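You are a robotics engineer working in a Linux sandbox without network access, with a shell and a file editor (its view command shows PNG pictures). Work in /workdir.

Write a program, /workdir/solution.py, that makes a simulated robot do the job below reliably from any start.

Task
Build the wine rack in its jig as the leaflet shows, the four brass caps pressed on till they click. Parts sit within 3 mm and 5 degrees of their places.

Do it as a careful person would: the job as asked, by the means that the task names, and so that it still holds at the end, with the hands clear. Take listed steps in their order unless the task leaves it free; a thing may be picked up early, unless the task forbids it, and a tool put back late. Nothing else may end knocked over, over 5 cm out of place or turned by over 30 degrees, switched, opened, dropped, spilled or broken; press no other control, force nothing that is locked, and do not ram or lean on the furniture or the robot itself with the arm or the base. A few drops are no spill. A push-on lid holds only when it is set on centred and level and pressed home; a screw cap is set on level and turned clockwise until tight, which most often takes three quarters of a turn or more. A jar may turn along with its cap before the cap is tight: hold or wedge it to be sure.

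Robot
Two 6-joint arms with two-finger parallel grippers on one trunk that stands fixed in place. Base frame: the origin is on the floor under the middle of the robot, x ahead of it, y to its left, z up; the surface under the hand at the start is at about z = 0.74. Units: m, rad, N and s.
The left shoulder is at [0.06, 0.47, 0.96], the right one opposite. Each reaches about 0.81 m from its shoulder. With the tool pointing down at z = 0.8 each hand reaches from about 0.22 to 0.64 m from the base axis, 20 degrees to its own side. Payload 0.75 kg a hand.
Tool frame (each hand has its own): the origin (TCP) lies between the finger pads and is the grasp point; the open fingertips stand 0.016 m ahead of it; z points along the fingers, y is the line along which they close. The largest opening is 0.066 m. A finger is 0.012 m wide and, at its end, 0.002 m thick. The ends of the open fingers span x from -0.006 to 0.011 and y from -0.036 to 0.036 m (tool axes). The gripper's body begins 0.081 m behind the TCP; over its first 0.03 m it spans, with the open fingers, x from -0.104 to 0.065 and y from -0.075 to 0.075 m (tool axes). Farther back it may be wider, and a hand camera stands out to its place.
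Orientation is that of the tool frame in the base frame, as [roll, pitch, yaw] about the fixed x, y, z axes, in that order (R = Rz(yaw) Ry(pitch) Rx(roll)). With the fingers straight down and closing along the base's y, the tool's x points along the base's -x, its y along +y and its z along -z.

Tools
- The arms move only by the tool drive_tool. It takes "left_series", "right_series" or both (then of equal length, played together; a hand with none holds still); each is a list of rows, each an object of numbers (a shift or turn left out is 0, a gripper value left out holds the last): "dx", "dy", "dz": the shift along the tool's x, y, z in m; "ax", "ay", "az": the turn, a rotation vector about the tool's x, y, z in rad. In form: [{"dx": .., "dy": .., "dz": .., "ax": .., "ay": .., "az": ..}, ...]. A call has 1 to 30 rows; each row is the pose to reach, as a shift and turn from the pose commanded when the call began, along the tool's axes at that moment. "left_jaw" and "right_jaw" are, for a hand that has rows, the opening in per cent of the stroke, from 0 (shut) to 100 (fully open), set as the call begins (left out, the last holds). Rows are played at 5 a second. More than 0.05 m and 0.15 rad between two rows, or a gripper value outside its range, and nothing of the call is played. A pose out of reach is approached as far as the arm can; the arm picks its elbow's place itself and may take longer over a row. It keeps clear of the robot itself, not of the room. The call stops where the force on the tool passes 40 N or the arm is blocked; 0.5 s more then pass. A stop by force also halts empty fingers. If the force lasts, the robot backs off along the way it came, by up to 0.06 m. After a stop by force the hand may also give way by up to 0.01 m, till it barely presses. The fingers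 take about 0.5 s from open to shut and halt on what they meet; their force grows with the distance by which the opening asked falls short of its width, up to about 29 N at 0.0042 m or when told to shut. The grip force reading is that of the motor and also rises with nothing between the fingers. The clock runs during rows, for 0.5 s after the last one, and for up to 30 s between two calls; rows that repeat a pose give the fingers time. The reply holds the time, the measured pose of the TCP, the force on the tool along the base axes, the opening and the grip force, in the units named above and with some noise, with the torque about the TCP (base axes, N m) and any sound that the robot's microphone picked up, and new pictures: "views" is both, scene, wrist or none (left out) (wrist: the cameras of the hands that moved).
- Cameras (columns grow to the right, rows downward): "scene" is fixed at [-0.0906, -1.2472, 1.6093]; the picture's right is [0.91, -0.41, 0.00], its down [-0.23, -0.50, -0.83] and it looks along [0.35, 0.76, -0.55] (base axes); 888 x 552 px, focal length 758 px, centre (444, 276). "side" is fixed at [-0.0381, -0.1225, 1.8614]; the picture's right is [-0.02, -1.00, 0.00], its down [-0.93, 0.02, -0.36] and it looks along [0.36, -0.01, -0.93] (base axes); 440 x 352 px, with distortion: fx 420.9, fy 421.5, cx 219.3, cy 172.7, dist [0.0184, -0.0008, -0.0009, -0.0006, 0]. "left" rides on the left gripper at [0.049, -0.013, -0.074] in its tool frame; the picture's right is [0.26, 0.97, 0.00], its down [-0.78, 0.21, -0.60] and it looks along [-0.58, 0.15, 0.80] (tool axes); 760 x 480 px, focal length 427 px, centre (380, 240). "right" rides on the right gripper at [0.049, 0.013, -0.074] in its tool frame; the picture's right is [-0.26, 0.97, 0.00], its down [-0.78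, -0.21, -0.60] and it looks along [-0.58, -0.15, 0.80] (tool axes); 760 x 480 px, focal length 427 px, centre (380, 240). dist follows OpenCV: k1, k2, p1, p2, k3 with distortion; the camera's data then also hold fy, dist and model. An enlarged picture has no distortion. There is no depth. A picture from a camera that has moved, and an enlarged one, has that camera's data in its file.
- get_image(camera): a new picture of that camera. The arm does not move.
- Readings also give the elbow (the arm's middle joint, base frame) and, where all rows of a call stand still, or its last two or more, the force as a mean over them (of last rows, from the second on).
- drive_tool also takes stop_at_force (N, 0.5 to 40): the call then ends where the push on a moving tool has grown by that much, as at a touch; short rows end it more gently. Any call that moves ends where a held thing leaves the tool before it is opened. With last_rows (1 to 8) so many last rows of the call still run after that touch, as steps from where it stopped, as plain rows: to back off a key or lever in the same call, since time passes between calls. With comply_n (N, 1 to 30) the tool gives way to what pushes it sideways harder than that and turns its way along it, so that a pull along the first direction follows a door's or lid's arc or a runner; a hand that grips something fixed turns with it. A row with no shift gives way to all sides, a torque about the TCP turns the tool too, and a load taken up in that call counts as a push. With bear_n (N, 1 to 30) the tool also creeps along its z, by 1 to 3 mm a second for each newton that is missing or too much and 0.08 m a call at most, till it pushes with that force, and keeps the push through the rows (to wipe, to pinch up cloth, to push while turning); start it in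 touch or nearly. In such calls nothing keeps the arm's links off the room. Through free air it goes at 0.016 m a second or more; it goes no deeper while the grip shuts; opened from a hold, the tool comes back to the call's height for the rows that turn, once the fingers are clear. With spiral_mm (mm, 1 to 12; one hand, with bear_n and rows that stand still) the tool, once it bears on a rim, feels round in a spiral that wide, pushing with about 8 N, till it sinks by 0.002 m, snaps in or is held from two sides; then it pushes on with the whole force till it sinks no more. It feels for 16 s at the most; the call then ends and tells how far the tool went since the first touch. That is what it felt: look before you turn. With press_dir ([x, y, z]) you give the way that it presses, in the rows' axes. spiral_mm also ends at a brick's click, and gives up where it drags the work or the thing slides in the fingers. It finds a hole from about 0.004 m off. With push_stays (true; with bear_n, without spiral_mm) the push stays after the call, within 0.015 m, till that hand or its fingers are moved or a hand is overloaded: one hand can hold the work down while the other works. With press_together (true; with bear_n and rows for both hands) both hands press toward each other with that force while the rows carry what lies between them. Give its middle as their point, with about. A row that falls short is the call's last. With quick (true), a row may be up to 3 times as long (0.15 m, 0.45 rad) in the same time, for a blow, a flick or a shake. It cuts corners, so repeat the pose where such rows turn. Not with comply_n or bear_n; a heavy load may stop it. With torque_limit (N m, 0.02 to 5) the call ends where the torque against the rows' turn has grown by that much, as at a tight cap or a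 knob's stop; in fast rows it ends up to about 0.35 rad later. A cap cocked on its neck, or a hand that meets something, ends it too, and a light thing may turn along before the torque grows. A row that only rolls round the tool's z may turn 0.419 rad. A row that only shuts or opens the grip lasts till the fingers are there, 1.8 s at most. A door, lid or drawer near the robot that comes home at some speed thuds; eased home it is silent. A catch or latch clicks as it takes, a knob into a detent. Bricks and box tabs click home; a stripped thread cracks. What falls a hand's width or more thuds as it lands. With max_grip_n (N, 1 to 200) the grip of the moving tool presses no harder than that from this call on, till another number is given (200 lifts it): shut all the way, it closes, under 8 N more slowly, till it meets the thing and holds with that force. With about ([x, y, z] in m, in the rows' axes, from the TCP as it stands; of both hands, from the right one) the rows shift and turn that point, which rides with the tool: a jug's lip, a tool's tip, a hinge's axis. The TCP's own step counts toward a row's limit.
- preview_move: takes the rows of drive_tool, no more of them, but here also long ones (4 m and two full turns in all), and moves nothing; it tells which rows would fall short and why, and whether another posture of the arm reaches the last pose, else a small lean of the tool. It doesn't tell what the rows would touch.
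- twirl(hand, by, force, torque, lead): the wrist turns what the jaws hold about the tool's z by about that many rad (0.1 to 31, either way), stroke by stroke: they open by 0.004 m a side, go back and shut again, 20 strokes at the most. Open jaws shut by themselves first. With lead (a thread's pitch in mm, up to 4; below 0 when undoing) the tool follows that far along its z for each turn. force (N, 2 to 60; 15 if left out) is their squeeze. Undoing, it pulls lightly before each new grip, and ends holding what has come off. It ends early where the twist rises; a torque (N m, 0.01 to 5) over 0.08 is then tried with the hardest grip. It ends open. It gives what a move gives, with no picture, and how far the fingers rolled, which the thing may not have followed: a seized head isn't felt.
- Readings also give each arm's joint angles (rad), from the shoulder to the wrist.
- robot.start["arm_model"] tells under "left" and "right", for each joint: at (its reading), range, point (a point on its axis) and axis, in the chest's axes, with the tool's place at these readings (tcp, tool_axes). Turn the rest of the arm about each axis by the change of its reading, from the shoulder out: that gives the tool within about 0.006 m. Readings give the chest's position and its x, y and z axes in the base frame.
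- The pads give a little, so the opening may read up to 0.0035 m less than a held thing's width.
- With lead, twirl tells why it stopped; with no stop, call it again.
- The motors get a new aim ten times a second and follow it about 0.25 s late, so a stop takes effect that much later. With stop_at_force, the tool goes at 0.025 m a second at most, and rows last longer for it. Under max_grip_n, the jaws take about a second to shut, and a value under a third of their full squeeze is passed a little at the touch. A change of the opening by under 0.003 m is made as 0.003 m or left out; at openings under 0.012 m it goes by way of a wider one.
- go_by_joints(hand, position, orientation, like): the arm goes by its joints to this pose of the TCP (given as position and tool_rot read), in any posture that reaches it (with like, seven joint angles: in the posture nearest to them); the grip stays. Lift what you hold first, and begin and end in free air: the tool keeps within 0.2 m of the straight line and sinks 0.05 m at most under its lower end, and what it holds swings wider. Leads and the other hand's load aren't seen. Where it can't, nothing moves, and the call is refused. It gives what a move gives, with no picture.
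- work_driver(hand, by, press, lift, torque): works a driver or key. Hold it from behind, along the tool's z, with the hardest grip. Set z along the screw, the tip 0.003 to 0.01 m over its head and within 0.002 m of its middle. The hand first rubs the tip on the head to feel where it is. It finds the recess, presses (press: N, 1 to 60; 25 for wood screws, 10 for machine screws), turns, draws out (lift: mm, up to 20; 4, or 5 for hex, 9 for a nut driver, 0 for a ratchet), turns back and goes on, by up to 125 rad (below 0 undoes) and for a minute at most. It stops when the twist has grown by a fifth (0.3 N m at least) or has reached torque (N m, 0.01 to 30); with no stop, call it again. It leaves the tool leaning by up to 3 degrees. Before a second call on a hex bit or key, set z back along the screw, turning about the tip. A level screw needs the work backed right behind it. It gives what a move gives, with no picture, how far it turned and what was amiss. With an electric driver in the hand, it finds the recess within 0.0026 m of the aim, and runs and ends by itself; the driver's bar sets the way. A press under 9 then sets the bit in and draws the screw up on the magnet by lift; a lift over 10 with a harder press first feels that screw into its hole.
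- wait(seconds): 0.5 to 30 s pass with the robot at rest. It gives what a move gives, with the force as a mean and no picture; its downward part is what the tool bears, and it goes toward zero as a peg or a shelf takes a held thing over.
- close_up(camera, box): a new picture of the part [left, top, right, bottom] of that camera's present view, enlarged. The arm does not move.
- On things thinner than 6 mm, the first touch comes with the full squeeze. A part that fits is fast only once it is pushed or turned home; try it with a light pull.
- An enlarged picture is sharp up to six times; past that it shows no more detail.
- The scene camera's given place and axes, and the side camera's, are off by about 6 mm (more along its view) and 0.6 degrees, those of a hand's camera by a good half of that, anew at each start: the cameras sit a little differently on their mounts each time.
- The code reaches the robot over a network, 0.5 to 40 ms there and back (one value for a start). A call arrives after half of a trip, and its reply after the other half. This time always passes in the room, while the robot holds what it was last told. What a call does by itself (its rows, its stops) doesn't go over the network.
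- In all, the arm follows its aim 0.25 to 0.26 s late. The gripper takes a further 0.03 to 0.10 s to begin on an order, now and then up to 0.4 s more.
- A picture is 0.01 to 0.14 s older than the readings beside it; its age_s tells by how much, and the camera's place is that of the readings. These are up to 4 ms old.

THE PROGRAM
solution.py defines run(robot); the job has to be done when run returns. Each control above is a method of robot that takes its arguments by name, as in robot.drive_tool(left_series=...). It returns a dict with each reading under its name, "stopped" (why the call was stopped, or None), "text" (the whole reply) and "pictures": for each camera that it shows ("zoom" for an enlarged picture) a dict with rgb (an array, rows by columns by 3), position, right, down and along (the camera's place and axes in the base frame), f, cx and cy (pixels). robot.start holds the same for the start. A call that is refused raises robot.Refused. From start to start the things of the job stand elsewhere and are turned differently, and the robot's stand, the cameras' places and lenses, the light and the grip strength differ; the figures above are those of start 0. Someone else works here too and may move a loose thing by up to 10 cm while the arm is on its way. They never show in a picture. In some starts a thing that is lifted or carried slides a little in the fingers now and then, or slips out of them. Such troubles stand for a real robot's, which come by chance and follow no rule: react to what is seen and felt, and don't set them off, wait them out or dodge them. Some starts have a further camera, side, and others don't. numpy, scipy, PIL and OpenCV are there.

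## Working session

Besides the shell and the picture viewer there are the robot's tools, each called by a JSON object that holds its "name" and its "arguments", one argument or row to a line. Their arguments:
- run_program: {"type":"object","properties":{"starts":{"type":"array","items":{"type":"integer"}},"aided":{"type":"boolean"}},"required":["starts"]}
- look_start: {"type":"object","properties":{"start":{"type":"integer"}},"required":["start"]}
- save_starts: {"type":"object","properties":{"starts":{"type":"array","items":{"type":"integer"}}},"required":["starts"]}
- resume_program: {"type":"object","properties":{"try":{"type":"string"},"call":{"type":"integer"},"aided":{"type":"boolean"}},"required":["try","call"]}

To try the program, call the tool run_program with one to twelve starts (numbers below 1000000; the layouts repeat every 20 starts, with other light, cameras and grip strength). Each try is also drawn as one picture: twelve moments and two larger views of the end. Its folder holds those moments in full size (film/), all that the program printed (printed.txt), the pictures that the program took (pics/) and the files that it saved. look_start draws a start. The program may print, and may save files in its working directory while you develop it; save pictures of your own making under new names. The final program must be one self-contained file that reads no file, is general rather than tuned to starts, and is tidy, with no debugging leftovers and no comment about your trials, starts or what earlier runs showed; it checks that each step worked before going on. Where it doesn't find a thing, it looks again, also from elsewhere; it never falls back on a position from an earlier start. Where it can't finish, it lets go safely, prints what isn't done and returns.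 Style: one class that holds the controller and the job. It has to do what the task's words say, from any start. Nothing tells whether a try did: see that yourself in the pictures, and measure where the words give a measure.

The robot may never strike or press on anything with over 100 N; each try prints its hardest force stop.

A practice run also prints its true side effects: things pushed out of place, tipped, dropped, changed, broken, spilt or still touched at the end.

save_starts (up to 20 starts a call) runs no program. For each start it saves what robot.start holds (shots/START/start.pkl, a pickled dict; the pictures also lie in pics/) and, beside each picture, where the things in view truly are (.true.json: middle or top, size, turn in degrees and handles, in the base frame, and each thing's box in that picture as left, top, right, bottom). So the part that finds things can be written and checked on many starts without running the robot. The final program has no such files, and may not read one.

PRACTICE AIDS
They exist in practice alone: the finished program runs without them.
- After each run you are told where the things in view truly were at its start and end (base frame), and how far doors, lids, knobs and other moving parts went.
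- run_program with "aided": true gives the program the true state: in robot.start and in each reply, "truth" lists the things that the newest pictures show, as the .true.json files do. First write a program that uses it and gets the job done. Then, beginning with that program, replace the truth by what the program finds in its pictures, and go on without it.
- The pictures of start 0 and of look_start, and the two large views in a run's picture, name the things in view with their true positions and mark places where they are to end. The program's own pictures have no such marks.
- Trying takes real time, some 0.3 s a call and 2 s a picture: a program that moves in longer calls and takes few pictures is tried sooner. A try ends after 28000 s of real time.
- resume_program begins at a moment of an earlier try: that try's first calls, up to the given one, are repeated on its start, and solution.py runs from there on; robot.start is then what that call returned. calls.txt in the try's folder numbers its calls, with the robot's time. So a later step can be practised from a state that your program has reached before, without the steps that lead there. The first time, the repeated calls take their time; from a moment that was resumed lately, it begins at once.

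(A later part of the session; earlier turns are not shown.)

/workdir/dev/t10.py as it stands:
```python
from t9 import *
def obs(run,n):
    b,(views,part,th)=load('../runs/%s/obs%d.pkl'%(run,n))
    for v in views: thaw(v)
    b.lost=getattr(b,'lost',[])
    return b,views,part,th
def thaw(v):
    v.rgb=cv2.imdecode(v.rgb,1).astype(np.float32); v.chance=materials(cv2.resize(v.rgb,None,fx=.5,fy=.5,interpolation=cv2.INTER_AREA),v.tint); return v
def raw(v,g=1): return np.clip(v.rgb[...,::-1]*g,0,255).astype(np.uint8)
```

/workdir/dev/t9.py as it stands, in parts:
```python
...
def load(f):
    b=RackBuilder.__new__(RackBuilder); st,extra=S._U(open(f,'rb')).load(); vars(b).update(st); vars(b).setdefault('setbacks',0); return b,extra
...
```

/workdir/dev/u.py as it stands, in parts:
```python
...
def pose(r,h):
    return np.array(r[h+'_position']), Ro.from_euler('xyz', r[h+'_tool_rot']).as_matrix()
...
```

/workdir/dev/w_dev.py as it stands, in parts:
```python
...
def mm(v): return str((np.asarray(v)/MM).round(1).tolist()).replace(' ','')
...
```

{"name": "run_program", "arguments": {
  "starts": [19,33,36,22,23,27,28,29,30,34,38,39]
}}

```text
start 19: the program ran to its end; ended at 1575 s after 927 calls; force stops 0; side effects: none; picture: runs/021_start19/film.png
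truly, at the start (base frame, m): oak rail middle [0.318, 0.228, 0.749], turned -92.0 degrees; oak rail middle [0.385, -0.409, 0.749], turned -86.0 degrees; oak cross bar middle [0.485, -0.418, 0.749], turned -90.0 degrees; oak cross bar middle [0.424, 0.212, 0.749], turned -88.0 degrees; dark cross bar middle [0.555, 0.224, 0.749], turned -87.0 degrees; dark key bar middle [0.588, -0.386, 0.749], turned -91.0 degrees; oak rail middle [0.374, 0.191, 0.749], turned 92.0 degrees; oak rail middle [0.32, -0.279, 0.749], turned -81.0 degrees; oak cross bar middle [0.438, -0.401, 0.749], turned -89.0 degrees; oak cross bar middle [0.493, 0.186, 0.749], turned -93.0 degrees; dark cross bar middle [0.538, -0.374, 0.749], turned -92.0 degrees; dark key bar middle [0.627, 0.244, 0.749], turned -99.0 degrees; oak post middle [0.648, 0.09, 0.819], turned 90.0 degrees; oak post middle [0.648, 0.04, 0.819], turned 90.0 degrees; oak post middle [0.648, -0.01, 0.819], turned 90.0 degrees; oak post middle [0.648, -0.06, 0.819], turned 90.0 degrees
truly, at the end (base frame, m): oak rail middle [0.362, -0.085, 0.881], turned 90.0 degrees; oak rail middle [0.57, -0.084, 0.881], turned -90.0 degrees; oak cross bar middle [0.465, -0.189, 0.758], turned -180.0 degrees; oak cross bar middle [0.465, 0.019, 0.758], turned -180.0 degrees; dark cross bar middle [0.466, -0.084, 0.881], turned 0.0 degrees; dark key bar middle [0.465, -0.085, 0.758], turned -90.0 degrees; oak rail middle [0.361, -0.085, 0.758], turned -90.0 degrees; oak rail middle [0.569, -0.084, 0.758], turned 90.0 degrees; oak cross bar middle [0.466, -0.188, 0.881], turned -180.0 degrees; oak cross bar middle [0.466, 0.02, 0.881], turned 0.0 degrees; dark cross bar middle [0.465, -0.085, 0.758], turned 0.0 degrees; dark key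 bar middle [0.466, -0.084, 0.881], turned -90.0 degrees; oak post middle [0.362, 0.019, 0.824], turned -31.0 degrees; oak post middle [0.57, 0.019, 0.824], turned 75.0 degrees; oak post middle [0.361, -0.188, 0.824], turned -166.0 degrees; oak post middle [0.57, -0.188, 0.824], turned 167.0 degrees
Not done. Still to be fitted: cap.
built 19

start 33: the program ran to its end; ended at 2798 s after 1828 calls; force stops 0; side effects: none; picture: runs/021_start33/film.png
truly, at the start (base frame, m): oak rail middle [0.325, 0.256, 0.749], turned -100.0 degrees; oak rail middle [0.345, -0.373, 0.749], turned -100.0 degrees; oak cross bar middle [0.482, -0.375, 0.749], turned -91.0 degrees; oak cross bar middle [0.447, 0.204, 0.749], turned -93.0 degrees; dark cross bar middle [0.535, 0.218, 0.749], turned -92.0 degrees; dark key bar middle [0.597, -0.404, 0.749], turned -96.0 degrees; oak rail middle [0.396, 0.23, 0.749], turned -91.0 degrees; oak rail middle [0.287, -0.327, 0.749], turned -90.0 degrees; oak cross bar middle [0.425, -0.388, 0.749], turned -95.0 degrees; oak cross bar middle [0.492, 0.214, 0.749], turned -91.0 degrees; dark cross bar middle [0.54, -0.422, 0.749], turned -93.0 degrees; dark key bar middle [0.585, 0.191, 0.749], turned -90.0 degrees; oak post middle [0.648, 0.09, 0.819], turned 90.0 degrees; oak post middle [0.648, 0.04, 0.819], turned 90.0 degrees; oak post middle [0.648, -0.01, 0.819], turned 90.0 degrees; oak post middle [0.648, -0.06, 0.819], turned 90.0 degrees
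truly, at the end (base frame, m): oak rail middle [0.361, -0.085, 0.881], turned 90.0 degrees; oak rail middle [0.569, -0.085, 0.758], turned 90.0 degrees; oak cross bar middle [0.466, -0.189, 0.881], turned -180.0 degrees; oak cross bar middle [0.465, 0.019, 0.881], turned 0.0 degrees; dark cross bar middle [0.465, -0.085, 0.881], turned 0.0 degrees; dark key bar middle [0.465, -0.085, 0.758], turned -90.0 degrees; oak rail middle [0.361, -0.085, 0.758], turned 90.0 degrees; oak rail middle [0.569, -0.084, 0.881], turned 90.0 degrees; oak cross bar middle [0.466, -0.189, 0.758], turned -180.0 degrees; oak cross bar middle [0.465, 0.019, 0.758], turned 0.0 degrees; dark cross bar middle [0.465, -0.085, 0.758], turned 0.0 degrees; dark key bar middle [0.465, -0.085, 0.881], turned -90.0 degrees; oak post middle [0.361, 0.018, 0.824], turned -26.0 degrees; oak post middle [0.569, 0.02, 0.824], turned 145.0 degrees; oak post middle [0.362, -0.19, 0.824], turned 38.0 degrees; oak post middle [0.57, -0.188, 0.824], turned 99.0 degrees
Not done. Still to be fitted: cap, cap.
built 18

start 36: the program ran to its end; ended at 2234 s after 1254 calls; force stops 0; side effects: none; picture: runs/021_start36/film.png
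truly, at the start (base frame, m): oak rail middle [0.306, 0.256, 0.749], turned -91.0 degrees; oak rail middle [0.386, -0.369, 0.749], turned 94.0 degrees; oak cross bar middle [0.485, -0.285, 0.749], turned -86.0 degrees; oak cross bar middle [0.444, 0.331, 0.749], turned -94.0 degrees; dark cross bar middle [0.544, 0.287, 0.749], turned -85.0 degrees; dark key bar middle [0.61, -0.314, 0.749], turned -96.0 degrees; oak rail middle [0.365, 0.324, 0.749], turned -98.0 degrees; oak rail middle [0.312, -0.27, 0.749], turned -94.0 degrees; oak cross bar middle [0.437, -0.257, 0.749], turned -89.0 degrees; oak cross bar middle [0.494, 0.325, 0.749], turned -90.0 degrees; dark cross bar middle [0.536, -0.262, 0.749], turned -87.0 degrees; dark key bar middle [0.6, 0.313, 0.749], turned -91.0 degrees; oak post middle [0.648, 0.19, 0.819], turned 90.0 degrees; oak post middle [0.648, 0.14, 0.819], turned 90.0 degrees; oak post middle [0.648, 0.09, 0.819], turned 90.0 degrees; oak post middle [0.648, 0.04, 0.819], turned 90.0 degrees
truly, at the end (base frame, m): oak rail middle [0.361, 0.015, 0.881], turned 90.0 degrees; oak rail middle [0.569, 0.015, 0.758], turned 90.0 degrees; oak cross bar middle [0.466, -0.089, 0.881], turned 0.0 degrees; oak cross bar middle [0.466, 0.119, 0.881], turned 0.0 degrees; dark cross bar middle [0.518, 0.329, 0.749], turned -80.0 degrees; dark key bar middle [0.61, -0.314, 0.749], turned -96.0 degrees; oak rail middle [0.57, 0.015, 0.881], turned -90.0 degrees; oak rail middle [0.361, 0.015, 0.758], turned 90.0 degrees; oak cross bar middle [0.465, -0.089, 0.758], turned 0.0 degrees; oak cross bar middle [0.466, 0.119, 0.758], turned -180.0 degrees; dark cross bar middle [0.465, 0.015, 0.758], turned -180.0 degrees; dark key bar middle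 [0.465, 0.015, 0.758], turned -90.0 degrees; oak post middle [0.362, 0.119, 0.824], turned 0.0 degrees; oak post middle [0.57, 0.119, 0.824], turned 60.0 degrees; oak post middle [0.361, -0.09, 0.824], turned -1.0 degrees; oak post middle [0.569, -0.088, 0.824], turned 45.0 degrees
Not done. Still to be fitted: middle, key, cap, cap, cap, cap.
built 14

start 22: the program ran to its end; ended at 1227 s after 748 calls; force stops 0; side effects: none; picture: runs/021_start22/film.png
truly, at the start (base frame, m): oak rail middle [0.254, 0.346, 0.749], turned -92.0 degrees; oak rail middle [0.343, -0.333, 0.749], turned -87.0 degrees; oak cross bar middle [0.451, -0.259, 0.749], turned -89.0 degrees; oak cross bar middle [0.395, 0.339, 0.749], turned -87.0 degrees; dark cross bar middle [0.496, 0.304, 0.749], turned -91.0 degrees; dark key bar middle [0.536, -0.267, 0.749], turned -92.0 degrees; oak rail middle [0.321, 0.286, 0.749], turned -87.0 degrees; oak rail middle [0.272, -0.294, 0.749], turned -92.0 degrees; oak cross bar middle [0.408, -0.285, 0.749], turned -91.0 degrees; oak cross bar middle [0.449, 0.318, 0.749], turned -89.0 degrees; dark cross bar middle [0.496, -0.285, 0.749], turned -90.0 degrees; dark key bar middle [0.551, 0.313, 0.749], turned -94.0 degrees; oak post middle [0.598, 0.19, 0.819], turned 90.0 degrees; oak post middle [0.598, 0.14, 0.819], turned 90.0 degrees; oak post middle [0.598, 0.09, 0.819], turned 90.0 degrees; oak post middle [0.598, 0.04, 0.819], turned 90.0 degrees
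truly, at the end (base frame, m): oak rail middle [0.311, 0.015, 0.758], turned -90.0 degrees; oak rail middle [0.519, 0.015, 0.881], turned 90.0 degrees; oak cross bar middle [0.414, -0.089, 0.758], turned -180.0 degrees; oak cross bar middle [0.415, 0.119, 0.881], turned -180.0 degrees; dark cross bar middle [0.415, 0.015, 0.758], turned 0.0 degrees; dark key bar middle [0.415, 0.015, 0.758], turned -90.0 degrees; oak rail middle [0.311, 0.015, 0.881], turned 90.0 degrees; oak rail middle [0.519, 0.015, 0.758], turned 90.0 degrees; oak cross bar middle [0.414, -0.089, 0.881], turned -180.0 degrees; oak cross bar middle [0.416, 0.119, 0.758], turned 180.0 degrees; dark cross bar middle [0.415, 0.015, 0.881], turned -180.0 degrees; dark key bar middle [0.415, 0.015, 0.881], turned -90.0 degrees; oak post middle [0.312, 0.119, 0.824], turned -60.0 degrees; oak post middle [0.31, -0.089, 0.824], turned -30.0 degrees; oak post middle [0.519, 0.119, 0.824], turned 44.0 degrees; oak post middle [0.518, -0.089, 0.824], turned 75.0 degrees
The rack is built and all caps have clicked.
built 20

start 23: the program ran to its end; ended at 1257 s after 803 calls; force stops 0; side effects: none; picture: runs/021_start23/film.png
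truly, at the start (base frame, m): oak rail middle [0.332, 0.234, 0.749], turned -83.0 degrees; oak rail middle [0.378, -0.421, 0.749], turned -91.0 degrees; oak cross bar middle [0.481, -0.357, 0.749], turned -87.0 degrees; oak cross bar middle [0.448, 0.225, 0.749], turned -88.0 degrees; dark cross bar middle [0.544, 0.228, 0.749], turned -90.0 degrees; dark key bar middle [0.589, -0.411, 0.749], turned -90.0 degrees; oak rail middle [0.391, 0.217, 0.749], turned -87.0 degrees; oak rail middle [0.314, -0.398, 0.749], turned -94.0 degrees; oak cross bar middle [0.43, -0.36, 0.749], turned -86.0 degrees; oak cross bar middle [0.49, 0.199, 0.749], turned -89.0 degrees; dark cross bar middle [0.536, -0.403, 0.749], turned -89.0 degrees; dark key bar middle [0.639, 0.243, 0.749], turned -103.0 degrees; oak post middle [0.648, 0.09, 0.819], turned 90.0 degrees; oak post middle [0.648, 0.04, 0.819], turned 90.0 degrees; oak post middle [0.648, -0.01, 0.819], turned 90.0 degrees; oak post middle [0.648, -0.06, 0.819], turned 90.0 degrees
truly, at the end (base frame, m): oak rail middle [0.361, -0.086, 0.881], turned 90.0 degrees; oak rail middle [0.569, -0.085, 0.881], turned -90.0 degrees; oak cross bar middle [0.466, -0.189, 0.758], turned -180.0 degrees; oak cross bar middle [0.465, 0.019, 0.881], turned -180.0 degrees; dark cross bar middle [0.465, -0.085, 0.881], turned 0.0 degrees; dark key bar middle [0.465, -0.085, 0.758], turned -90.0 degrees; oak rail middle [0.361, -0.085, 0.758], turned 90.0 degrees; oak rail middle [0.569, -0.085, 0.758], turned 90.0 degrees; oak cross bar middle [0.465, -0.189, 0.881], turned -180.0 degrees; oak cross bar middle [0.465, 0.019, 0.758], turned 0.0 degrees; dark cross bar middle [0.465, -0.085, 0.758], turned 0.0 degrees; dark key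 bar middle [0.465, -0.085, 0.881], turned -90.0 degrees; oak post middle [0.361, 0.018, 0.824], turned -30.0 degrees; oak post middle [0.569, 0.019, 0.824], turned 75.0 degrees; oak post middle [0.362, -0.189, 0.824], turned 33.0 degrees; oak post middle [0.569, -0.189, 0.824], turned 45.0 degrees
The rack is built and all caps have clicked.
built 20

start 27: the program ran to its end; ended at 1252 s after 763 calls; force stops 0; side effects: none; picture: runs/021_start27/film.png
truly, at the start (base frame, m): oak rail middle [0.253, 0.234, 0.749], turned -90.0 degrees; oak rail middle [0.325, -0.352, 0.749], turned -93.0 degrees; oak cross bar middle [0.438, -0.421, 0.749], turned -88.0 degrees; oak cross bar middle [0.389, 0.224, 0.749], turned -91.0 degrees; dark cross bar middle [0.496, 0.223, 0.749], turned -85.0 degrees; dark key bar middle [0.543, -0.368, 0.749], turned -89.0 degrees; oak rail middle [0.322, 0.222, 0.749], turned -89.0 degrees; oak rail middle [0.265, -0.407, 0.749], turned -96.0 degrees; oak cross bar middle [0.376, -0.376, 0.749], turned 87.0 degrees; oak cross bar middle [0.438, 0.211, 0.749], turned -94.0 degrees; dark cross bar middle [0.489, -0.367, 0.749], turned -89.0 degrees; dark key bar middle [0.552, 0.223, 0.749], turned -94.0 degrees; oak post middle [0.598, 0.09, 0.819], turned 90.0 degrees; oak post middle [0.598, 0.04, 0.819], turned 90.0 degrees; oak post middle [0.598, -0.01, 0.819], turned 90.0 degrees; oak post middle [0.598, -0.06, 0.819], turned 90.0 degrees
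truly, at the end (base frame, m): oak rail middle [0.311, -0.085, 0.758], turned 90.0 degrees; oak rail middle [0.519, -0.085, 0.758], turned 90.0 degrees; oak cross bar middle [0.415, -0.188, 0.758], turned -180.0 degrees; oak cross bar middle [0.416, 0.02, 0.881], turned -180.0 degrees; dark cross bar middle [0.416, -0.084, 0.881], turned 0.0 degrees; dark key bar middle [0.415, -0.084, 0.758], turned 90.0 degrees; oak rail middle [0.311, -0.084, 0.881], turned 90.0 degrees; oak rail middle [0.52, -0.084, 0.881], turned 90.0 degrees; oak cross bar middle [0.416, -0.188, 0.881], turned 0.0 degrees; oak cross bar middle [0.415, 0.02, 0.758], turned 0.0 degrees; dark cross bar middle [0.415, -0.084, 0.758], turned -180.0 degrees; dark key bar middle [0.416, -0.084, 0.881], turned -90.0 degrees; oak post middle [0.52, 0.02, 0.824], turned 29.0 degrees; oak post middle [0.312, 0.019, 0.824], turned -30.0 degrees; oak post middle [0.312, -0.188, 0.824], turned 31.0 degrees; oak post middle [0.52, -0.188, 0.824], turned -15.0 degrees
The rack is built and all caps have clicked.
built 20

start 28: the program ran to its end; ended at 1229 s after 738 calls; force stops 0; side effects: none; picture: runs/021_start28/film.png
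truly, at the start (base frame, m): oak rail middle [0.303, 0.01, 0.749], turned 82.0 degrees; oak rail middle [0.392, -0.376, 0.749], turned -92.0 degrees; oak cross bar middle [0.477, -0.372, 0.749], turned -91.0 degrees; oak cross bar middle [0.446, 0.238, 0.749], turned -91.0 degrees; dark cross bar middle [0.546, 0.216, 0.749], turned -93.0 degrees; dark key bar middle [0.657, -0.424, 0.749], turned 86.0 degrees; oak rail middle [0.386, 0.23, 0.749], turned -82.0 degrees; oak rail middle [0.323, -0.342, 0.749], turned 98.0 degrees; oak cross bar middle [0.438, -0.384, 0.749], turned -90.0 degrees; oak cross bar middle [0.489, 0.199, 0.749], turned -89.0 degrees; dark cross bar middle [0.553, -0.483, 0.749], turned -80.0 degrees; dark key bar middle [0.606, 0.233, 0.749], turned -93.0 degrees; oak post middle [0.648, 0.09, 0.819], turned 90.0 degrees; oak post middle [0.648, 0.04, 0.819], turned 90.0 degrees; oak post middle [0.648, -0.01, 0.819], turned 90.0 degrees; oak post middle [0.648, -0.06, 0.819], turned 90.0 degrees
truly, at the end (base frame, m): oak rail middle [0.361, -0.085, 0.758], turned 90.0 degrees; oak rail middle [0.569, -0.084, 0.881], turned -90.0 degrees; oak cross bar middle [0.466, -0.189, 0.881], turned -180.0 degrees; oak cross bar middle [0.465, 0.019, 0.758], turned 0.0 degrees; dark cross bar middle [0.466, -0.085, 0.881], turned 0.0 degrees; dark key bar middle [0.465, -0.084, 0.758], turned 90.0 degrees; oak rail middle [0.362, -0.085, 0.881], turned 90.0 degrees; oak rail middle [0.569, -0.085, 0.758], turned -90.0 degrees; oak cross bar middle [0.465, -0.189, 0.758], turned -180.0 degrees; oak cross bar middle [0.465, 0.019, 0.881], turned 0.0 degrees; dark cross bar middle [0.465, -0.085, 0.758], turned 0.0 degrees; dark key bar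 middle [0.466, -0.085, 0.881], turned -90.0 degrees; oak post middle [0.361, 0.019, 0.824], turned -30.0 degrees; oak post middle [0.569, 0.019, 0.824], turned 75.0 degrees; oak post middle [0.362, -0.189, 0.824], turned -164.0 degrees; oak post middle [0.57, -0.189, 0.824], turned 165.0 degrees
The rack is built and all caps have clicked.
built 20

start 29: the program ran to its end; ended at 1365 s after 815 calls; force stops 0; side effects: none; picture: runs/021_start29/film.png
truly, at the start (base frame, m): oak rail middle [0.27, 0.073, 0.749], turned 88.0 degrees; oak rail middle [0.34, -0.407, 0.749], turned -91.0 degrees; oak cross bar middle [0.439, -0.376, 0.749], turned -87.0 degrees; oak cross bar middle [0.515, 0.232, 0.749], turned -86.0 degrees; dark cross bar middle [0.638, 0.242, 0.749], turned -88.0 degrees; dark key bar middle [0.556, -0.428, 0.749], turned -83.0 degrees; oak rail middle [0.356, 0.182, 0.749], turned -77.0 degrees; oak rail middle [0.264, -0.381, 0.749], turned -96.0 degrees; oak cross bar middle [0.383, -0.352, 0.749], turned -89.0 degrees; oak cross bar middle [0.443, 0.183, 0.749], turned -82.0 degrees; dark cross bar middle [0.489, -0.388, 0.749], turned -91.0 degrees; dark key bar middle [0.577, 0.245, 0.749], turned -94.0 degrees; oak post middle [0.598, 0.09, 0.819], turned 90.0 degrees; oak post middle [0.598, 0.04, 0.819], turned 90.0 degrees; oak post middle [0.598, -0.01, 0.819], turned 90.0 degrees; oak post middle [0.598, -0.06, 0.819], turned 90.0 degrees
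truly, at the end (base frame, m): oak rail middle [0.311, -0.085, 0.758], turned -90.0 degrees; oak rail middle [0.52, -0.085, 0.881], turned 90.0 degrees; oak cross bar middle [0.416, -0.188, 0.758], turned 0.0 degrees; oak cross bar middle [0.416, 0.019, 0.881], turned 0.0 degrees; dark cross bar middle [0.416, -0.084, 0.881], turned 0.0 degrees; dark key bar middle [0.416, -0.084, 0.758], turned 90.0 degrees; oak rail middle [0.312, -0.085, 0.881], turned 90.0 degrees; oak rail middle [0.519, -0.085, 0.758], turned 90.0 degrees; oak cross bar middle [0.416, -0.189, 0.881], turned 180.0 degrees; oak cross bar middle [0.415, 0.019, 0.758], turned 0.0 degrees; dark cross bar middle [0.415, -0.084, 0.758], turned -180.0 degrees; dark key bar middle [0.416, -0.084, 0.881], turned -90.0 degrees; oak post middle [0.519, 0.019, 0.824], turned 75.0 degrees; oak post middle [0.311, 0.019, 0.824], turned -31.0 degrees; oak post middle [0.312, -0.188, 0.824], turned 30.0 degrees; oak post middle [0.52, -0.189, 0.824], turned -14.0 degrees
The rack is built and all caps have clicked.
built 20

start 30: the program ran to its end; ended at 1247 s after 742 calls; force stops 0; side effects: none; picture: runs/021_start30/film.png
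truly, at the start (base frame, m): oak rail middle [0.315, 0.303, 0.749], turned -94.0 degrees; oak rail middle [0.392, -0.278, 0.749], turned -89.0 degrees; oak cross bar middle [0.495, -0.326, 0.749], turned -97.0 degrees; oak cross bar middle [0.442, 0.311, 0.749], turned -92.0 degrees; dark cross bar middle [0.543, 0.328, 0.749], turned -84.0 degrees; dark key bar middle [0.603, -0.303, 0.749], turned -90.0 degrees; oak rail middle [0.377, 0.321, 0.749], turned -95.0 degrees; oak rail middle [0.314, -0.288, 0.749], turned 73.0 degrees; oak cross bar middle [0.438, -0.308, 0.749], turned -92.0 degrees; oak cross bar middle [0.492, 0.314, 0.749], turned -91.0 degrees; dark cross bar middle [0.551, -0.318, 0.749], turned -87.0 degrees; dark key bar middle [0.644, 0.342, 0.749], turned -109.0 degrees; oak post middle [0.648, 0.19, 0.819], turned 90.0 degrees; oak post middle [0.648, 0.14, 0.819], turned 90.0 degrees; oak post middle [0.648, 0.09, 0.819], turned 90.0 degrees; oak post middle [0.648, 0.04, 0.819], turned 90.0 degrees
truly, at the end (base frame, m): oak rail middle [0.362, 0.015, 0.881], turned 90.0 degrees; oak rail middle [0.569, 0.015, 0.758], turned 90.0 degrees; oak cross bar middle [0.465, -0.089, 0.758], turned 0.0 degrees; oak cross bar middle [0.466, 0.119, 0.881], turned 0.0 degrees; dark cross bar middle [0.465, 0.015, 0.758], turned 0.0 degrees; dark key bar middle [0.465, 0.015, 0.758], turned -90.0 degrees; oak rail middle [0.569, 0.015, 0.881], turned -90.0 degrees; oak rail middle [0.361, 0.015, 0.758], turned -90.0 degrees; oak cross bar middle [0.465, -0.089, 0.881], turned 0.0 degrees; oak cross bar middle [0.465, 0.119, 0.758], turned 0.0 degrees; dark cross bar middle [0.466, 0.015, 0.881], turned 180.0 degrees; dark key bar middle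 [0.465, 0.015, 0.881], turned 90.0 degrees; oak post middle [0.361, -0.089, 0.824], turned 45.0 degrees; oak post middle [0.361, 0.118, 0.824], turned -46.0 degrees; oak post middle [0.569, 0.119, 0.824], turned 30.0 degrees; oak post middle [0.569, -0.089, 0.824], turned 45.0 degrees
The rack is built and all caps have clicked.
built 20

start 34: the program ran to its end; ended at 1208 s after 781 calls; force stops 0; side effects: none; picture: runs/021_start34/film.png
truly, at the start (base frame, m): oak rail middle [0.328, 0.328, 0.749], turned -95.0 degrees; oak rail middle [0.398, -0.306, 0.749], turned -88.0 degrees; oak cross bar middle [0.489, -0.266, 0.749], turned -93.0 degrees; oak cross bar middle [0.426, 0.335, 0.749], turned -90.0 degrees; dark cross bar middle [0.557, 0.292, 0.749], turned -89.0 degrees; dark key bar middle [0.6, -0.286, 0.749], turned -90.0 degrees; oak rail middle [0.379, 0.338, 0.749], turned -93.0 degrees; oak rail middle [0.318, -0.241, 0.749], turned 89.0 degrees; oak cross bar middle [0.442, -0.293, 0.749], turned -88.0 degrees; oak cross bar middle [0.479, 0.306, 0.749], turned -97.0 degrees; dark cross bar middle [0.546, -0.33, 0.749], turned -85.0 degrees; dark key bar middle [0.6, 0.313, 0.749], turned -91.0 degrees; oak post middle [0.648, 0.19, 0.819], turned 90.0 degrees; oak post middle [0.648, 0.14, 0.819], turned 90.0 degrees; oak post middle [0.648, 0.09, 0.819], turned 90.0 degrees; oak post middle [0.648, 0.04, 0.819], turned 90.0 degrees
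truly, at the end (base frame, m): oak rail middle [0.361, 0.015, 0.881], turned 90.0 degrees; oak rail middle [0.569, 0.015, 0.758], turned -90.0 degrees; oak cross bar middle [0.465, -0.089, 0.758], turned 0.0 degrees; oak cross bar middle [0.465, 0.119, 0.758], turned 180.0 degrees; dark cross bar middle [0.465, 0.015, 0.758], turned 0.0 degrees; dark key bar middle [0.465, 0.014, 0.881], turned -90.0 degrees; oak rail middle [0.569, 0.014, 0.881], turned -90.0 degrees; oak rail middle [0.361, 0.015, 0.758], turned -90.0 degrees; oak cross bar middle [0.465, -0.09, 0.881], turned 0.0 degrees; oak cross bar middle [0.466, 0.119, 0.881], turned 180.0 degrees; dark cross bar middle [0.465, 0.014, 0.881], turned 180.0 degrees; dark key bar middle [0.465, 0.015, 0.758], turned -90.0 degrees; oak post middle [0.361, -0.089, 0.824], turned 60.0 degrees; oak post middle [0.361, 0.119, 0.824], turned 0.0 degrees; oak post middle [0.57, 0.118, 0.824], turned 120.0 degrees; oak post middle [0.569, -0.09, 0.824], turned 45.0 degrees
The rack is built and all caps have clicked.
built 20

start 38: the program ran to its end; ended at 1541 s after 943 calls; force stops 0; side effects: none; picture: runs/021_start38/film.png
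truly, at the start (base frame, m): oak rail middle [0.325, 0.25, 0.749], turned 95.0 degrees; oak rail middle [0.384, -0.418, 0.749], turned -82.0 degrees; oak cross bar middle [0.485, -0.409, 0.749], turned -94.0 degrees; oak cross bar middle [0.436, 0.239, 0.749], turned -84.0 degrees; dark cross bar middle [0.556, 0.211, 0.749], turned -90.0 degrees; dark key bar middle [0.592, -0.385, 0.749], turned -88.0 degrees; oak rail middle [0.381, 0.248, 0.749], turned -91.0 degrees; oak rail middle [0.316, -0.43, 0.749], turned -91.0 degrees; oak cross bar middle [0.438, -0.384, 0.749], turned -90.0 degrees; oak cross bar middle [0.499, 0.195, 0.749], turned -93.0 degrees; dark cross bar middle [0.539, -0.393, 0.749], turned -90.0 degrees; dark key bar middle [0.6, 0.213, 0.749], turned -91.0 degrees; oak post middle [0.648, 0.09, 0.819], turned 90.0 degrees; oak post middle [0.648, 0.04, 0.819], turned 90.0 degrees; oak post middle [0.648, -0.01, 0.819], turned 90.0 degrees; oak post middle [0.648, -0.06, 0.819], turned 90.0 degrees
truly, at the end (base frame, m): oak rail middle [0.362, -0.086, 0.881], turned -90.0 degrees; oak rail middle [0.569, -0.085, 0.758], turned 90.0 degrees; oak cross bar middle [0.466, -0.189, 0.758], turned -180.0 degrees; oak cross bar middle [0.465, 0.019, 0.881], turned -180.0 degrees; dark cross bar middle [0.466, -0.085, 0.881], turned 0.0 degrees; dark key bar middle [0.465, -0.085, 0.758], turned -90.0 degrees; oak rail middle [0.361, -0.085, 0.758], turned 90.0 degrees; oak rail middle [0.569, -0.084, 0.881], turned 90.0 degrees; oak cross bar middle [0.466, -0.189, 0.881], turned -180.0 degrees; oak cross bar middle [0.464, 0.019, 0.758], turned 0.0 degrees; dark cross bar middle [0.465, -0.085, 0.758], turned 0.0 degrees; dark key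 bar middle [0.466, -0.085, 0.881], turned -90.0 degrees; oak post middle [0.569, 0.019, 0.824], turned 91.0 degrees; oak post middle [0.361, 0.018, 0.824], turned 121.0 degrees; oak post middle [0.362, -0.189, 0.824], turned -165.0 degrees; oak post middle [0.57, -0.188, 0.824], turned 45.0 degrees
The rack is built and all caps have clicked.
built 20

start 39: the program ran to its end; ended at 1214 s after 741 calls; force stops 0; side effects: none; picture: runs/021_start39/film.png
truly, at the start (base frame, m): oak rail middle [0.318, 0.228, 0.749], turned -92.0 degrees; oak rail middle [0.385, -0.409, 0.749], turned -86.0 degrees; oak cross bar middle [0.485, -0.418, 0.749], turned -90.0 degrees; oak cross bar middle [0.424, 0.212, 0.749], turned -88.0 degrees; dark cross bar middle [0.555, 0.224, 0.749], turned -87.0 degrees; dark key bar middle [0.588, -0.386, 0.749], turned -91.0 degrees; oak rail middle [0.374, 0.191, 0.749], turned 92.0 degrees; oak rail middle [0.32, -0.279, 0.749], turned -81.0 degrees; oak cross bar middle [0.438, -0.401, 0.749], turned -89.0 degrees; oak cross bar middle [0.493, 0.186, 0.749], turned -93.0 degrees; dark cross bar middle [0.538, -0.374, 0.749], turned -92.0 degrees; dark key bar middle [0.627, 0.244, 0.749], turned -99.0 degrees; oak post middle [0.648, 0.09, 0.819], turned 90.0 degrees; oak post middle [0.648, 0.04, 0.819], turned 90.0 degrees; oak post middle [0.648, -0.01, 0.819], turned 90.0 degrees; oak post middle [0.648, -0.06, 0.819], turned 90.0 degrees
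truly, at the end (base frame, m): oak rail middle [0.362, -0.085, 0.881], turned 90.0 degrees; oak rail middle [0.569, -0.084, 0.881], turned -90.0 degrees; oak cross bar middle [0.466, -0.189, 0.758], turned -180.0 degrees; oak cross bar middle [0.465, 0.019, 0.881], turned -180.0 degrees; dark cross bar middle [0.466, -0.085, 0.881], turned 0.0 degrees; dark key bar middle [0.465, -0.085, 0.758], turned -90.0 degrees; oak rail middle [0.361, -0.085, 0.758], turned -90.0 degrees; oak rail middle [0.569, -0.084, 0.758], turned 90.0 degrees; oak cross bar middle [0.466, -0.189, 0.881], turned -180.0 degrees; oak cross bar middle [0.465, 0.019, 0.758], turned 0.0 degrees; dark cross bar middle [0.465, -0.085, 0.758], turned 0.0 degrees; dark key bar middle [0.466, -0.085, 0.881], turned -90.0 degrees; oak post middle [0.361, 0.018, 0.824], turned -30.0 degrees; oak post middle [0.569, 0.02, 0.824], turned 76.0 degrees; oak post middle [0.362, -0.189, 0.824], turned -164.0 degrees; oak post middle [0.57, -0.188, 0.824], turned 166.0 degrees
The rack is built and all caps have clicked.
built 20
```

```bash
cd /workdir/runs; for s in 19 33 36; do echo == $s; grep -E 'PLAN|False|LOSE|survey|STOP|HEARD|failed|ASIDE|LETGO|EXC' 021_start$s/dbg.txt | grep -v 'PLAN [0-9]* \(rail\|cross\|post\)' | awk '{k=$3$4$5; if(k!=p) print; p=k}' | cut -c1-125 | tail -n +4 | head -34; done
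```

```text
== 19
55 73 PLAN 0 cap right cost 2.3 tilt 36 roll 0 at [-0.0,0.0,9.0] from [170.0,-35.8,-8.0] to [-160.0,116.0,-8.0] 5.8s
65 122  take False width 32.1
65 122 PLAN 0 cap right cost 2.3 tilt 36 roll 0 at [-0.0,0.0,9.0] from [170.1,-35.6,-8.0] to [-160.0,116.0,-8.0] 5.3s
68 129   obs False r 0.0mm 0.00d part [-0.0,0.0,0.0] [0.0, -0.0, 0.0]  [sup 0.56 part 0,0/63 fill 0.00] [sup 0.56 part 0,0/63
68 129  LOSE cap [170.1,-35.6,-8.0]
68 129  take False width 32.1
127 218 survey [] []
248 429 PLAN 4 middle right cost 0.0 tilt 6 roll 0 at [20.0,0.0,-0.5] from [72.5,-289.7,0.6] to [0.0,0.0,9.0] 4.8s
281 482 PLAN 5 key right cost 0.1 tilt 12 roll 0 at [-20.0,0.0,-0.1] from [123.5,-301.0,-0.2] to [0.0,0.0,9.0] 4.5s
513 902   obs False l 0.0mm 0.00d part [0.0,0.0,-0.0] [0.0, -0.0, -0.0]  1.0s
513 902  LOSE cross [27.4,271.6,0.6]
513 902  take False width 30.0
525 922 survey [] []
590 1041 PLAN 14 middle left cost 1.9 tilt -42 roll 0 at [68.0,-0.0,1.1] from [90.0,310.3,-0.1] to [0.0,0.0,132.0] 3.6s
621 1099 PLAN 15 key left cost 1.7 tilt 24 roll 0 at [52.0,0.0,0.6] from [161.9,329.9,-0.1] to [0.0,0.0,132.0] 3.7s
653 1150 PLAN 16 cap right cost 0.1 tilt 12 roll 0 at [-0.0,-0.0,7.9] from [171.1,-314.2,-8.6] to [-104.0,-104.0,143.0] 2.0s
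691 1208    HEARD snap
692 1210 PLAN 17 cap right cost 0.0 tilt 18 roll 0 at [0.0,0.0,8.3] from [186.6,-412.0,-8.1] to [-104.0,104.0,143.0] 1.6s
704 1231  take False width 32.1
704 1231 PLAN 17 cap right cost 0.0 tilt 18 roll 0 at [0.0,0.0,8.3] from [186.9,-411.0,-8.1] to [-104.0,104.0,143.0] 1.7s
746 1303    HEARD snap
747 1306 PLAN 18 cap right cost 0.2 tilt 30 roll 0 at [0.0,0.0,8.8] from [171.8,-142.9,-8.4] to [104.0,-104.0,143.0] 0.9s
783 1358    HEARD snap
784 1361 PLAN none
795 1381   obs False l 0.0mm 0.00d  0.1s
819 1414   obs False r 0.0mm 0.00d  0.2s
831 1428 survey [] []
831 1428 PLAN none
843 1452   obs False l 0.0mm 0.00d  0.1s
864 1482   obs False r 0.0mm 0.00d  0.5s
879 1500 survey [] []
879 1500 PLAN none
890 1523   obs False l 0.0mm 0.00d  0.2s
913 1555   obs False r 0.0mm 0.00d  0.1s
== 33
55 72 PLAN 0 cap right cost 2.4 tilt -36 roll 0 at [0.0,0.0,9.0] from [209.8,-42.1,-8.0] to [104.0,-172.0,-8.0] 3.6s
92 157   settle False 2 [[-4.4,-0.2,-8.8],[-4.4,-0.2,-8.8]]
98 163   obs False r 0.0mm 0.00d part [0.0,-0.0,-0.0] [-0.0, -0.0, -0.0]  [sup 0.57 part 5,6/62 fill 0.44] [sup 0.60 part 16,
98 163  LOSE cap [110.7,-170.8,5.8]
98 163  release False [6.7,1.2,13.8]
107 177 survey [] []
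107 177 PLAN 0 cap right cost 1.6 tilt 30 roll 0 at [0.0,0.0,8.8] from [151.1,-125.1,-8.1] to [-88.0,164.0,-8.0] 5.3s
252 423 PLAN 4 middle right cost 0.0 tilt 6 roll 0 at [20.0,0.0,-0.5] from [76.1,-338.3,0.5] to [0.0,0.0,9.0] 1.7s
285 474 PLAN 5 key right cost 0.1 tilt 12 roll 0 at [-20.0,0.0,-0.1] from [132.5,-319.3,0.4] to [0.0,0.0,9.0] 1.5s
505 852  take False width 29.5
528 890  enter False [[-1.8,1.1,-3.0],[-0.3,0.5,12.1]]
605 1018  enter False [[-0.7,-0.6,6.0],[-0.6,-1.8,-0.5]]
618 1031 PLAN 14 middle left cost 1.3 tilt -42 roll 0 at [52.0,-0.0,1.1] from [70.7,302.4,-0.2] to [0.0,0.0,132.0] 0.6s
652 1088 PLAN 15 key left cost 0.4 tilt 36 roll 0 at [36.0,0.0,1.0] from [120.4,277.0,-0.3] to [0.0,0.0,132.0] 0.5s
681 1136 PLAN 16 cap right cost 0.0 tilt 12 roll 0 at [-0.0,-0.0,7.9] from [104.8,-173.7,-8.7] to [-104.0,-104.0,143.0] 2.3s
721 1194    HEARD snap
722 1195 PLAN 17 cap right cost 0.0 tilt 18 roll 0 at [0.0,0.0,8.3] from [145.4,-174.9,-6.4] to [-104.0,104.0,143.0] 1.8s
748 1242  enter False [[0.9,-0.4,-4.6],[0.9,-0.4,-4.6]]
756 1253  enter False [[0.3,-0.1,-4.4],[0.3,-0.1,-4.4]]
764 1264  enter False [[0.5,0.4,-4.3],[0.5,0.4,-4.3]]
772 1275  enter False [[0.5,-0.6,-4.3],[0.5,-0.6,-4.3]]
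780 1286  enter False [[0.0,0.4,-4.2],[0.0,0.4,-4.2]]
788 1297  enter False [[-0.4,0.3,-4.1],[-0.4,0.3,-4.1]]
796 1308  enter False [[0.1,-0.2,-4.3],[0.1,-0.2,-4.3]]
804 1319  enter False [[-0.4,0.1,-4.0],[-0.4,0.1,-4.0]]
805 1320  ASIDE
817 1338 PLAN 17 cap right cost 0.1 tilt 24 roll 0 at [0.0,0.0,8.6] from [200.1,-212.0,-8.4] to [-104.0,104.0,143.0] 2.0s
848 1383    HEARD snap
849 1385 PLAN 18 cap right cost 0.1 tilt 24 roll 0 at [0.0,0.0,8.6] from [-160.2,-146.2,-8.0] to [104.0,-104.0,143.0] 1.0s
875 1429  enter False [[-0.1,-0.1,-3.6],[-0.1,-0.1,-3.6]]
883 1440  enter False [[-0.7,0.2,-3.5],[-0.7,0.2,-3.5]]
891 1450  enter False [[-0.1,0.5,-3.5],[-0.1,0.5,-3.5]]
899 1461  enter False [[0.3,-0.3,-3.4],[0.3,-0.3,-3.4]]
907 1472  enter False [[0.2,0.1,-3.5],[0.2,0.1,-3.5]]
== 36
54 70 PLAN 0 cap right cost 2.5 tilt -36 roll 0 at [0.0,0.0,9.0] from [154.6,-111.7,-8.0] to [-160.0,44.0,-8.0] 5.6s
180 303    STOP stopped in row 6 (right hand): the held thing left the tool; the commanded pose is now the
180 303   travel failed right [-0.27 -0.09  0.18  0.01  0.01  0.94]
180 303  LOSE cross [27.9,-265.5,42.5]
193 323 survey [] []
223 365 PLAN 4 middle left cost 0.2 tilt 24 roll 0 at [20.0,0.0,0.6] from [79.1,272.8,0.6] to [0.0,0.0,9.0] 1.6s
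235 389    STOP stopped in row 7 (left hand): the held thing left the tool; the commanded pose is now the 
235 389   travel failed left [ 0.82 -0.39  0.36 -0.89  0.09 -3.41]
235 389  LOSE middle [76.4,263.1,139.9]
245 401 survey ['middle'] [('key', '[52.7,314.1,1.0]')]
272 452 PLAN 4 middle right cost 0.4 tilt -24 roll 0 at [-36.0,0.0,0.6] from [70.8,-278.8,0.0] to [0.0,0.0,9.0] 0.5s
317 527 survey ['middle'] [('key', '[52.9,314.4,0.9]')]
344 577 PLAN 5 key left cost 0.1 tilt 18 roll 0 at [20.0,0.0,0.3] from [135.4,298.1,0.2] to [0.0,0.0,9.0] 1.5s
387 648 survey ['middle'] [('key', '[53.0,314.3,1.0]')]
687 1192 survey [] []
772 1336  enter False [[-0.5,1.5,0.2],[-0.5,0.3,4.7]]
817 1401 PLAN 14 middle left cost 0.7 tilt 6 roll 0 at [68.0,0.0,-0.5] from [-203.6,73.5,0.9] to [0.0,0.0,132.0] 0.6s
821 1410   obs False l 0.0mm 0.00d part [0.0,-0.0,-0.0] [-0.0, 0.0, -0.0]  [sup 0.53 part 36,46/93 fill 0.11] [sup 0.54 part 
821 1410  LOSE middle [-203.6,73.5,0.9]
821 1410  take False width 30.1
833 1430 survey ['middle'] [('key', '[52.3,314.0,1.0]')]
842 1446   obs False l 0.0mm 0.00d  0.5s
842 1446 survey ['middle'] [('key', '[53.0,314.3,0.9]')]
851 1464   obs False l 0.0mm 0.00d  0.5s
851 1464 survey ['middle'] [('key', '[53.0,314.3,1.0]')]
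857 1478   obs False l 0.0mm 0.00d  0.5s
860 1482 survey ['middle'] [('key', '[53.1,314.2,1.0]')]
860 1482 PLAN none
866 1498   obs False l 0.0mm 0.00d  0.9s
915 1567 survey ['middle'] [('key', '[53.0,314.5,1.0]')]
924 1586   obs False l 0.0mm 0.00d  0.5s
924 1586 survey ['middle'] [('key', '[53.0,314.6,1.0]')]
930 1600   obs False l 0.0mm 0.00d  0.5s
933 1605 survey ['middle'] [('key', '[53.0,314.2,1.0]')]
```

```bash
cd /workdir/runs; awk '$1>=55 && $1<=66' 021_start19/dbg.txt | cut -c1-130; echo; awk '$1>=55 && $1<=107' 021_start33/dbg.txt | cut -c1-150; cd ../dev; python - <<'E'
from t10 import *
for r,n in ((19,127),(19,784),(33,55),(33,107)):
    b,_=load('../runs/021_start%d/state%d.pkl'%(r,n)); print(r,n,[mm(p.pose[:3,3]) for p in b.loose if p.kind=='cap'])
E
ls ../runs/021_start33/o00[6-9]*.jpg | tr '\n' ' '
```

```text
55 73   obs True r 2.2mm 0.16d  0.0s
55 73 survey [] []
55 73 PLAN 0 cap right cost 2.3 tilt 36 roll 0 at [-0.0,0.0,9.0] from [170.0,-35.8,-8.0] to [-160.0,116.0,-8.0] 5.8s
60 112   obs True r 2.1mm 0.99d part [0.1,0.2,-0.0] [0.0, -0.0, -0.4]  [sup 0.65 part 39,50/63 fill 0.93] 0.4s
61 114   settle True 1 [[-1.2,-0.2,0.9],[-1.2,-0.2,0.9]]
62 116   settle True 1 [[-1.0,0.1,-0.5],[-1.0,0.1,-0.5]]
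65 122  take False width 32.1
65 122 PLAN 0 cap right cost 2.3 tilt 36 roll 0 at [-0.0,0.0,9.0] from [170.1,-35.6,-8.0] to [-160.0,116.0,-8.0] 5.3s

55 72   obs True r 2.5mm 0.23d  0.1s
55 72 survey [] []
55 72 PLAN 0 cap right cost 2.4 tilt -36 roll 0 at [0.0,0.0,9.0] from [209.8,-42.1,-8.0] to [104.0,-172.0,-8.0] 3.6s
59 106   obs True r 2.1mm 0.17d part [0.4,-0.0,0.0] [0.0, -0.0, -0.1]  [sup 0.70 part 33,41/43 fill 0.90] 0.3s
60 108   settle True 1 [[-0.3,1.2,-0.2],[-0.3,1.2,-0.2]]
64 113   settle True 4 [[-0.7,-0.1,-0.2],[-0.7,-0.1,-0.2]]
67 116   obs True r 0.3mm 0.07d part [-2.5,-0.7,-2.1] [0.2, -0.4, -0.1]  [sup 0.70 part 28,41/43 fill 0.85] 0.1s
67 116  take True width 20.3
70 122   obs True r 1.3mm 0.43d part [0.1,-0.0,0.0] [0.0, -0.3, -0.0]  [sup 0.61 part 32,42/45 fill 0.87] 0.2s
71 124   settle True 1 [[0.0,0.5,0.0],[0.0,0.5,0.0]]
72 124   obs True r 0.2mm 0.10d part [-0.0,-0.1,0.1] [0.0, -0.2, -0.0]  [sup 0.63 part 29,44/45 fill 0.86] 0.2s
73 125   settle True 1 [[0.1,0.1,-0.7],[0.1,0.1,-0.7]]
76 128   obs True r 0.5mm 0.23d part [-0.4,0.1,-1.1] [0.1, -0.5, -0.0]  [sup 0.65 part 35,44/45 fill 0.91] 0.5s
76 128  release True [-0.5,-0.3,0.0]
76 128 PLAN 0 cap right cost 2.0 tilt 36 roll 0 at [0.0,0.0,9.0] from [147.2,-32.3,-8.0] to [104.0,-172.0,-8.0] 3.2s
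80 140   obs True r 1.7mm 0.40d part [-0.4,-0.1,-0.1] [-0.0, 0.0, 0.2]  [sup 0.68 part 33,45/54 fill 0.89] 0.2s
81 142   settle True 1 [[0.2,-1.1,-0.2],[0.2,-1.1,-0.2]]
84 147   settle True 3 [[-0.1,-0.5,-0.6],[-0.1,-0.5,-0.6]]
87 150   obs True r 0.6mm 0.14d part [0.4,-0.2,-0.5] [0.2, 3.5, 0.0]  [sup 0.68 part 41,56/65 fill 0.86] 0.2s
87 150  take True width 20.3
90 154   obs True r 0.5mm 0.03d part [-0.4,0.1,0.1] [-0.1, 0.9, -0.1]  [sup 0.64 part 40,56/67 fill 0.89] 0.2s
92 157   settle False 2 [[-4.4,-0.2,-8.8],[-4.4,-0.2,-8.8]]
93 157   obs True r 0.0mm 0.06d part [-0.0,-0.1,0.5] [-0.0, -0.8, -0.0]  [sup 0.61 part 34,48/65 fill 0.91] 0.2s
95 160   settle False 2 [[-6.7,-1.2,-13.8],[-6.7,-1.2,-13.8]]
98 163   obs False r 0.0mm 0.00d part [0.0,-0.0,-0.0] [-0.0, -0.0, -0.0]  [sup 0.57 part 5,6/62 fill 0.44] [sup 0.60 part 16,23/58 fill 0.76] [sup 0.5
98 163  LOSE cap [110.7,-170.8,5.8]
98 163  release False [6.7,1.2,13.8]
101 169   obs True r 0.6mm 0.05d  0.2s
104 173   obs True r 0.4mm 0.09d  0.3s
107 177   obs True r 0.7mm 0.16d  0.3s
107 177 survey [] []
107 177 PLAN 0 cap right cost 1.6 tilt 30 roll 0 at [0.0,0.0,8.8] from [151.1,-125.1,-8.1] to [-88.0,164.0,-8.0] 5.3s
19 127 ['[171.7,-143.0,-8.1]', '[170.9,-314.3,-8.0]', '[187.1,-411.5,-8.0]', '[248.1,-9.4,-8.0]']
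19 784 ['[248.5,-9.8,-8.2]']
33 55 ['[200.0,-211.3,-8.0]', '[209.8,-42.1,-8.0]', '[150.7,-125.0,-8.0]', '[146.7,-32.3,-8.0]']
33 107 ['[200.3,-211.8,-8.0]', '[151.1,-125.1,-8.1]', '[104.6,-172.8,-8.0]', '[146.0,-175.0,-8.0]']
../runs/021_start33/o0067.jpg ../runs/021_start33/o0070.jpg ../runs/021_start33/o0072.jpg ../runs/021_start33/o0076.jpg ../runs/021_start33/o0080.jpg ../runs/021_start33/o0087.jpg ../runs/021_start33/o0090.jpg ../runs/021_start33/o0093.jpg ../runs/021_start33/o0098.jpg 
```

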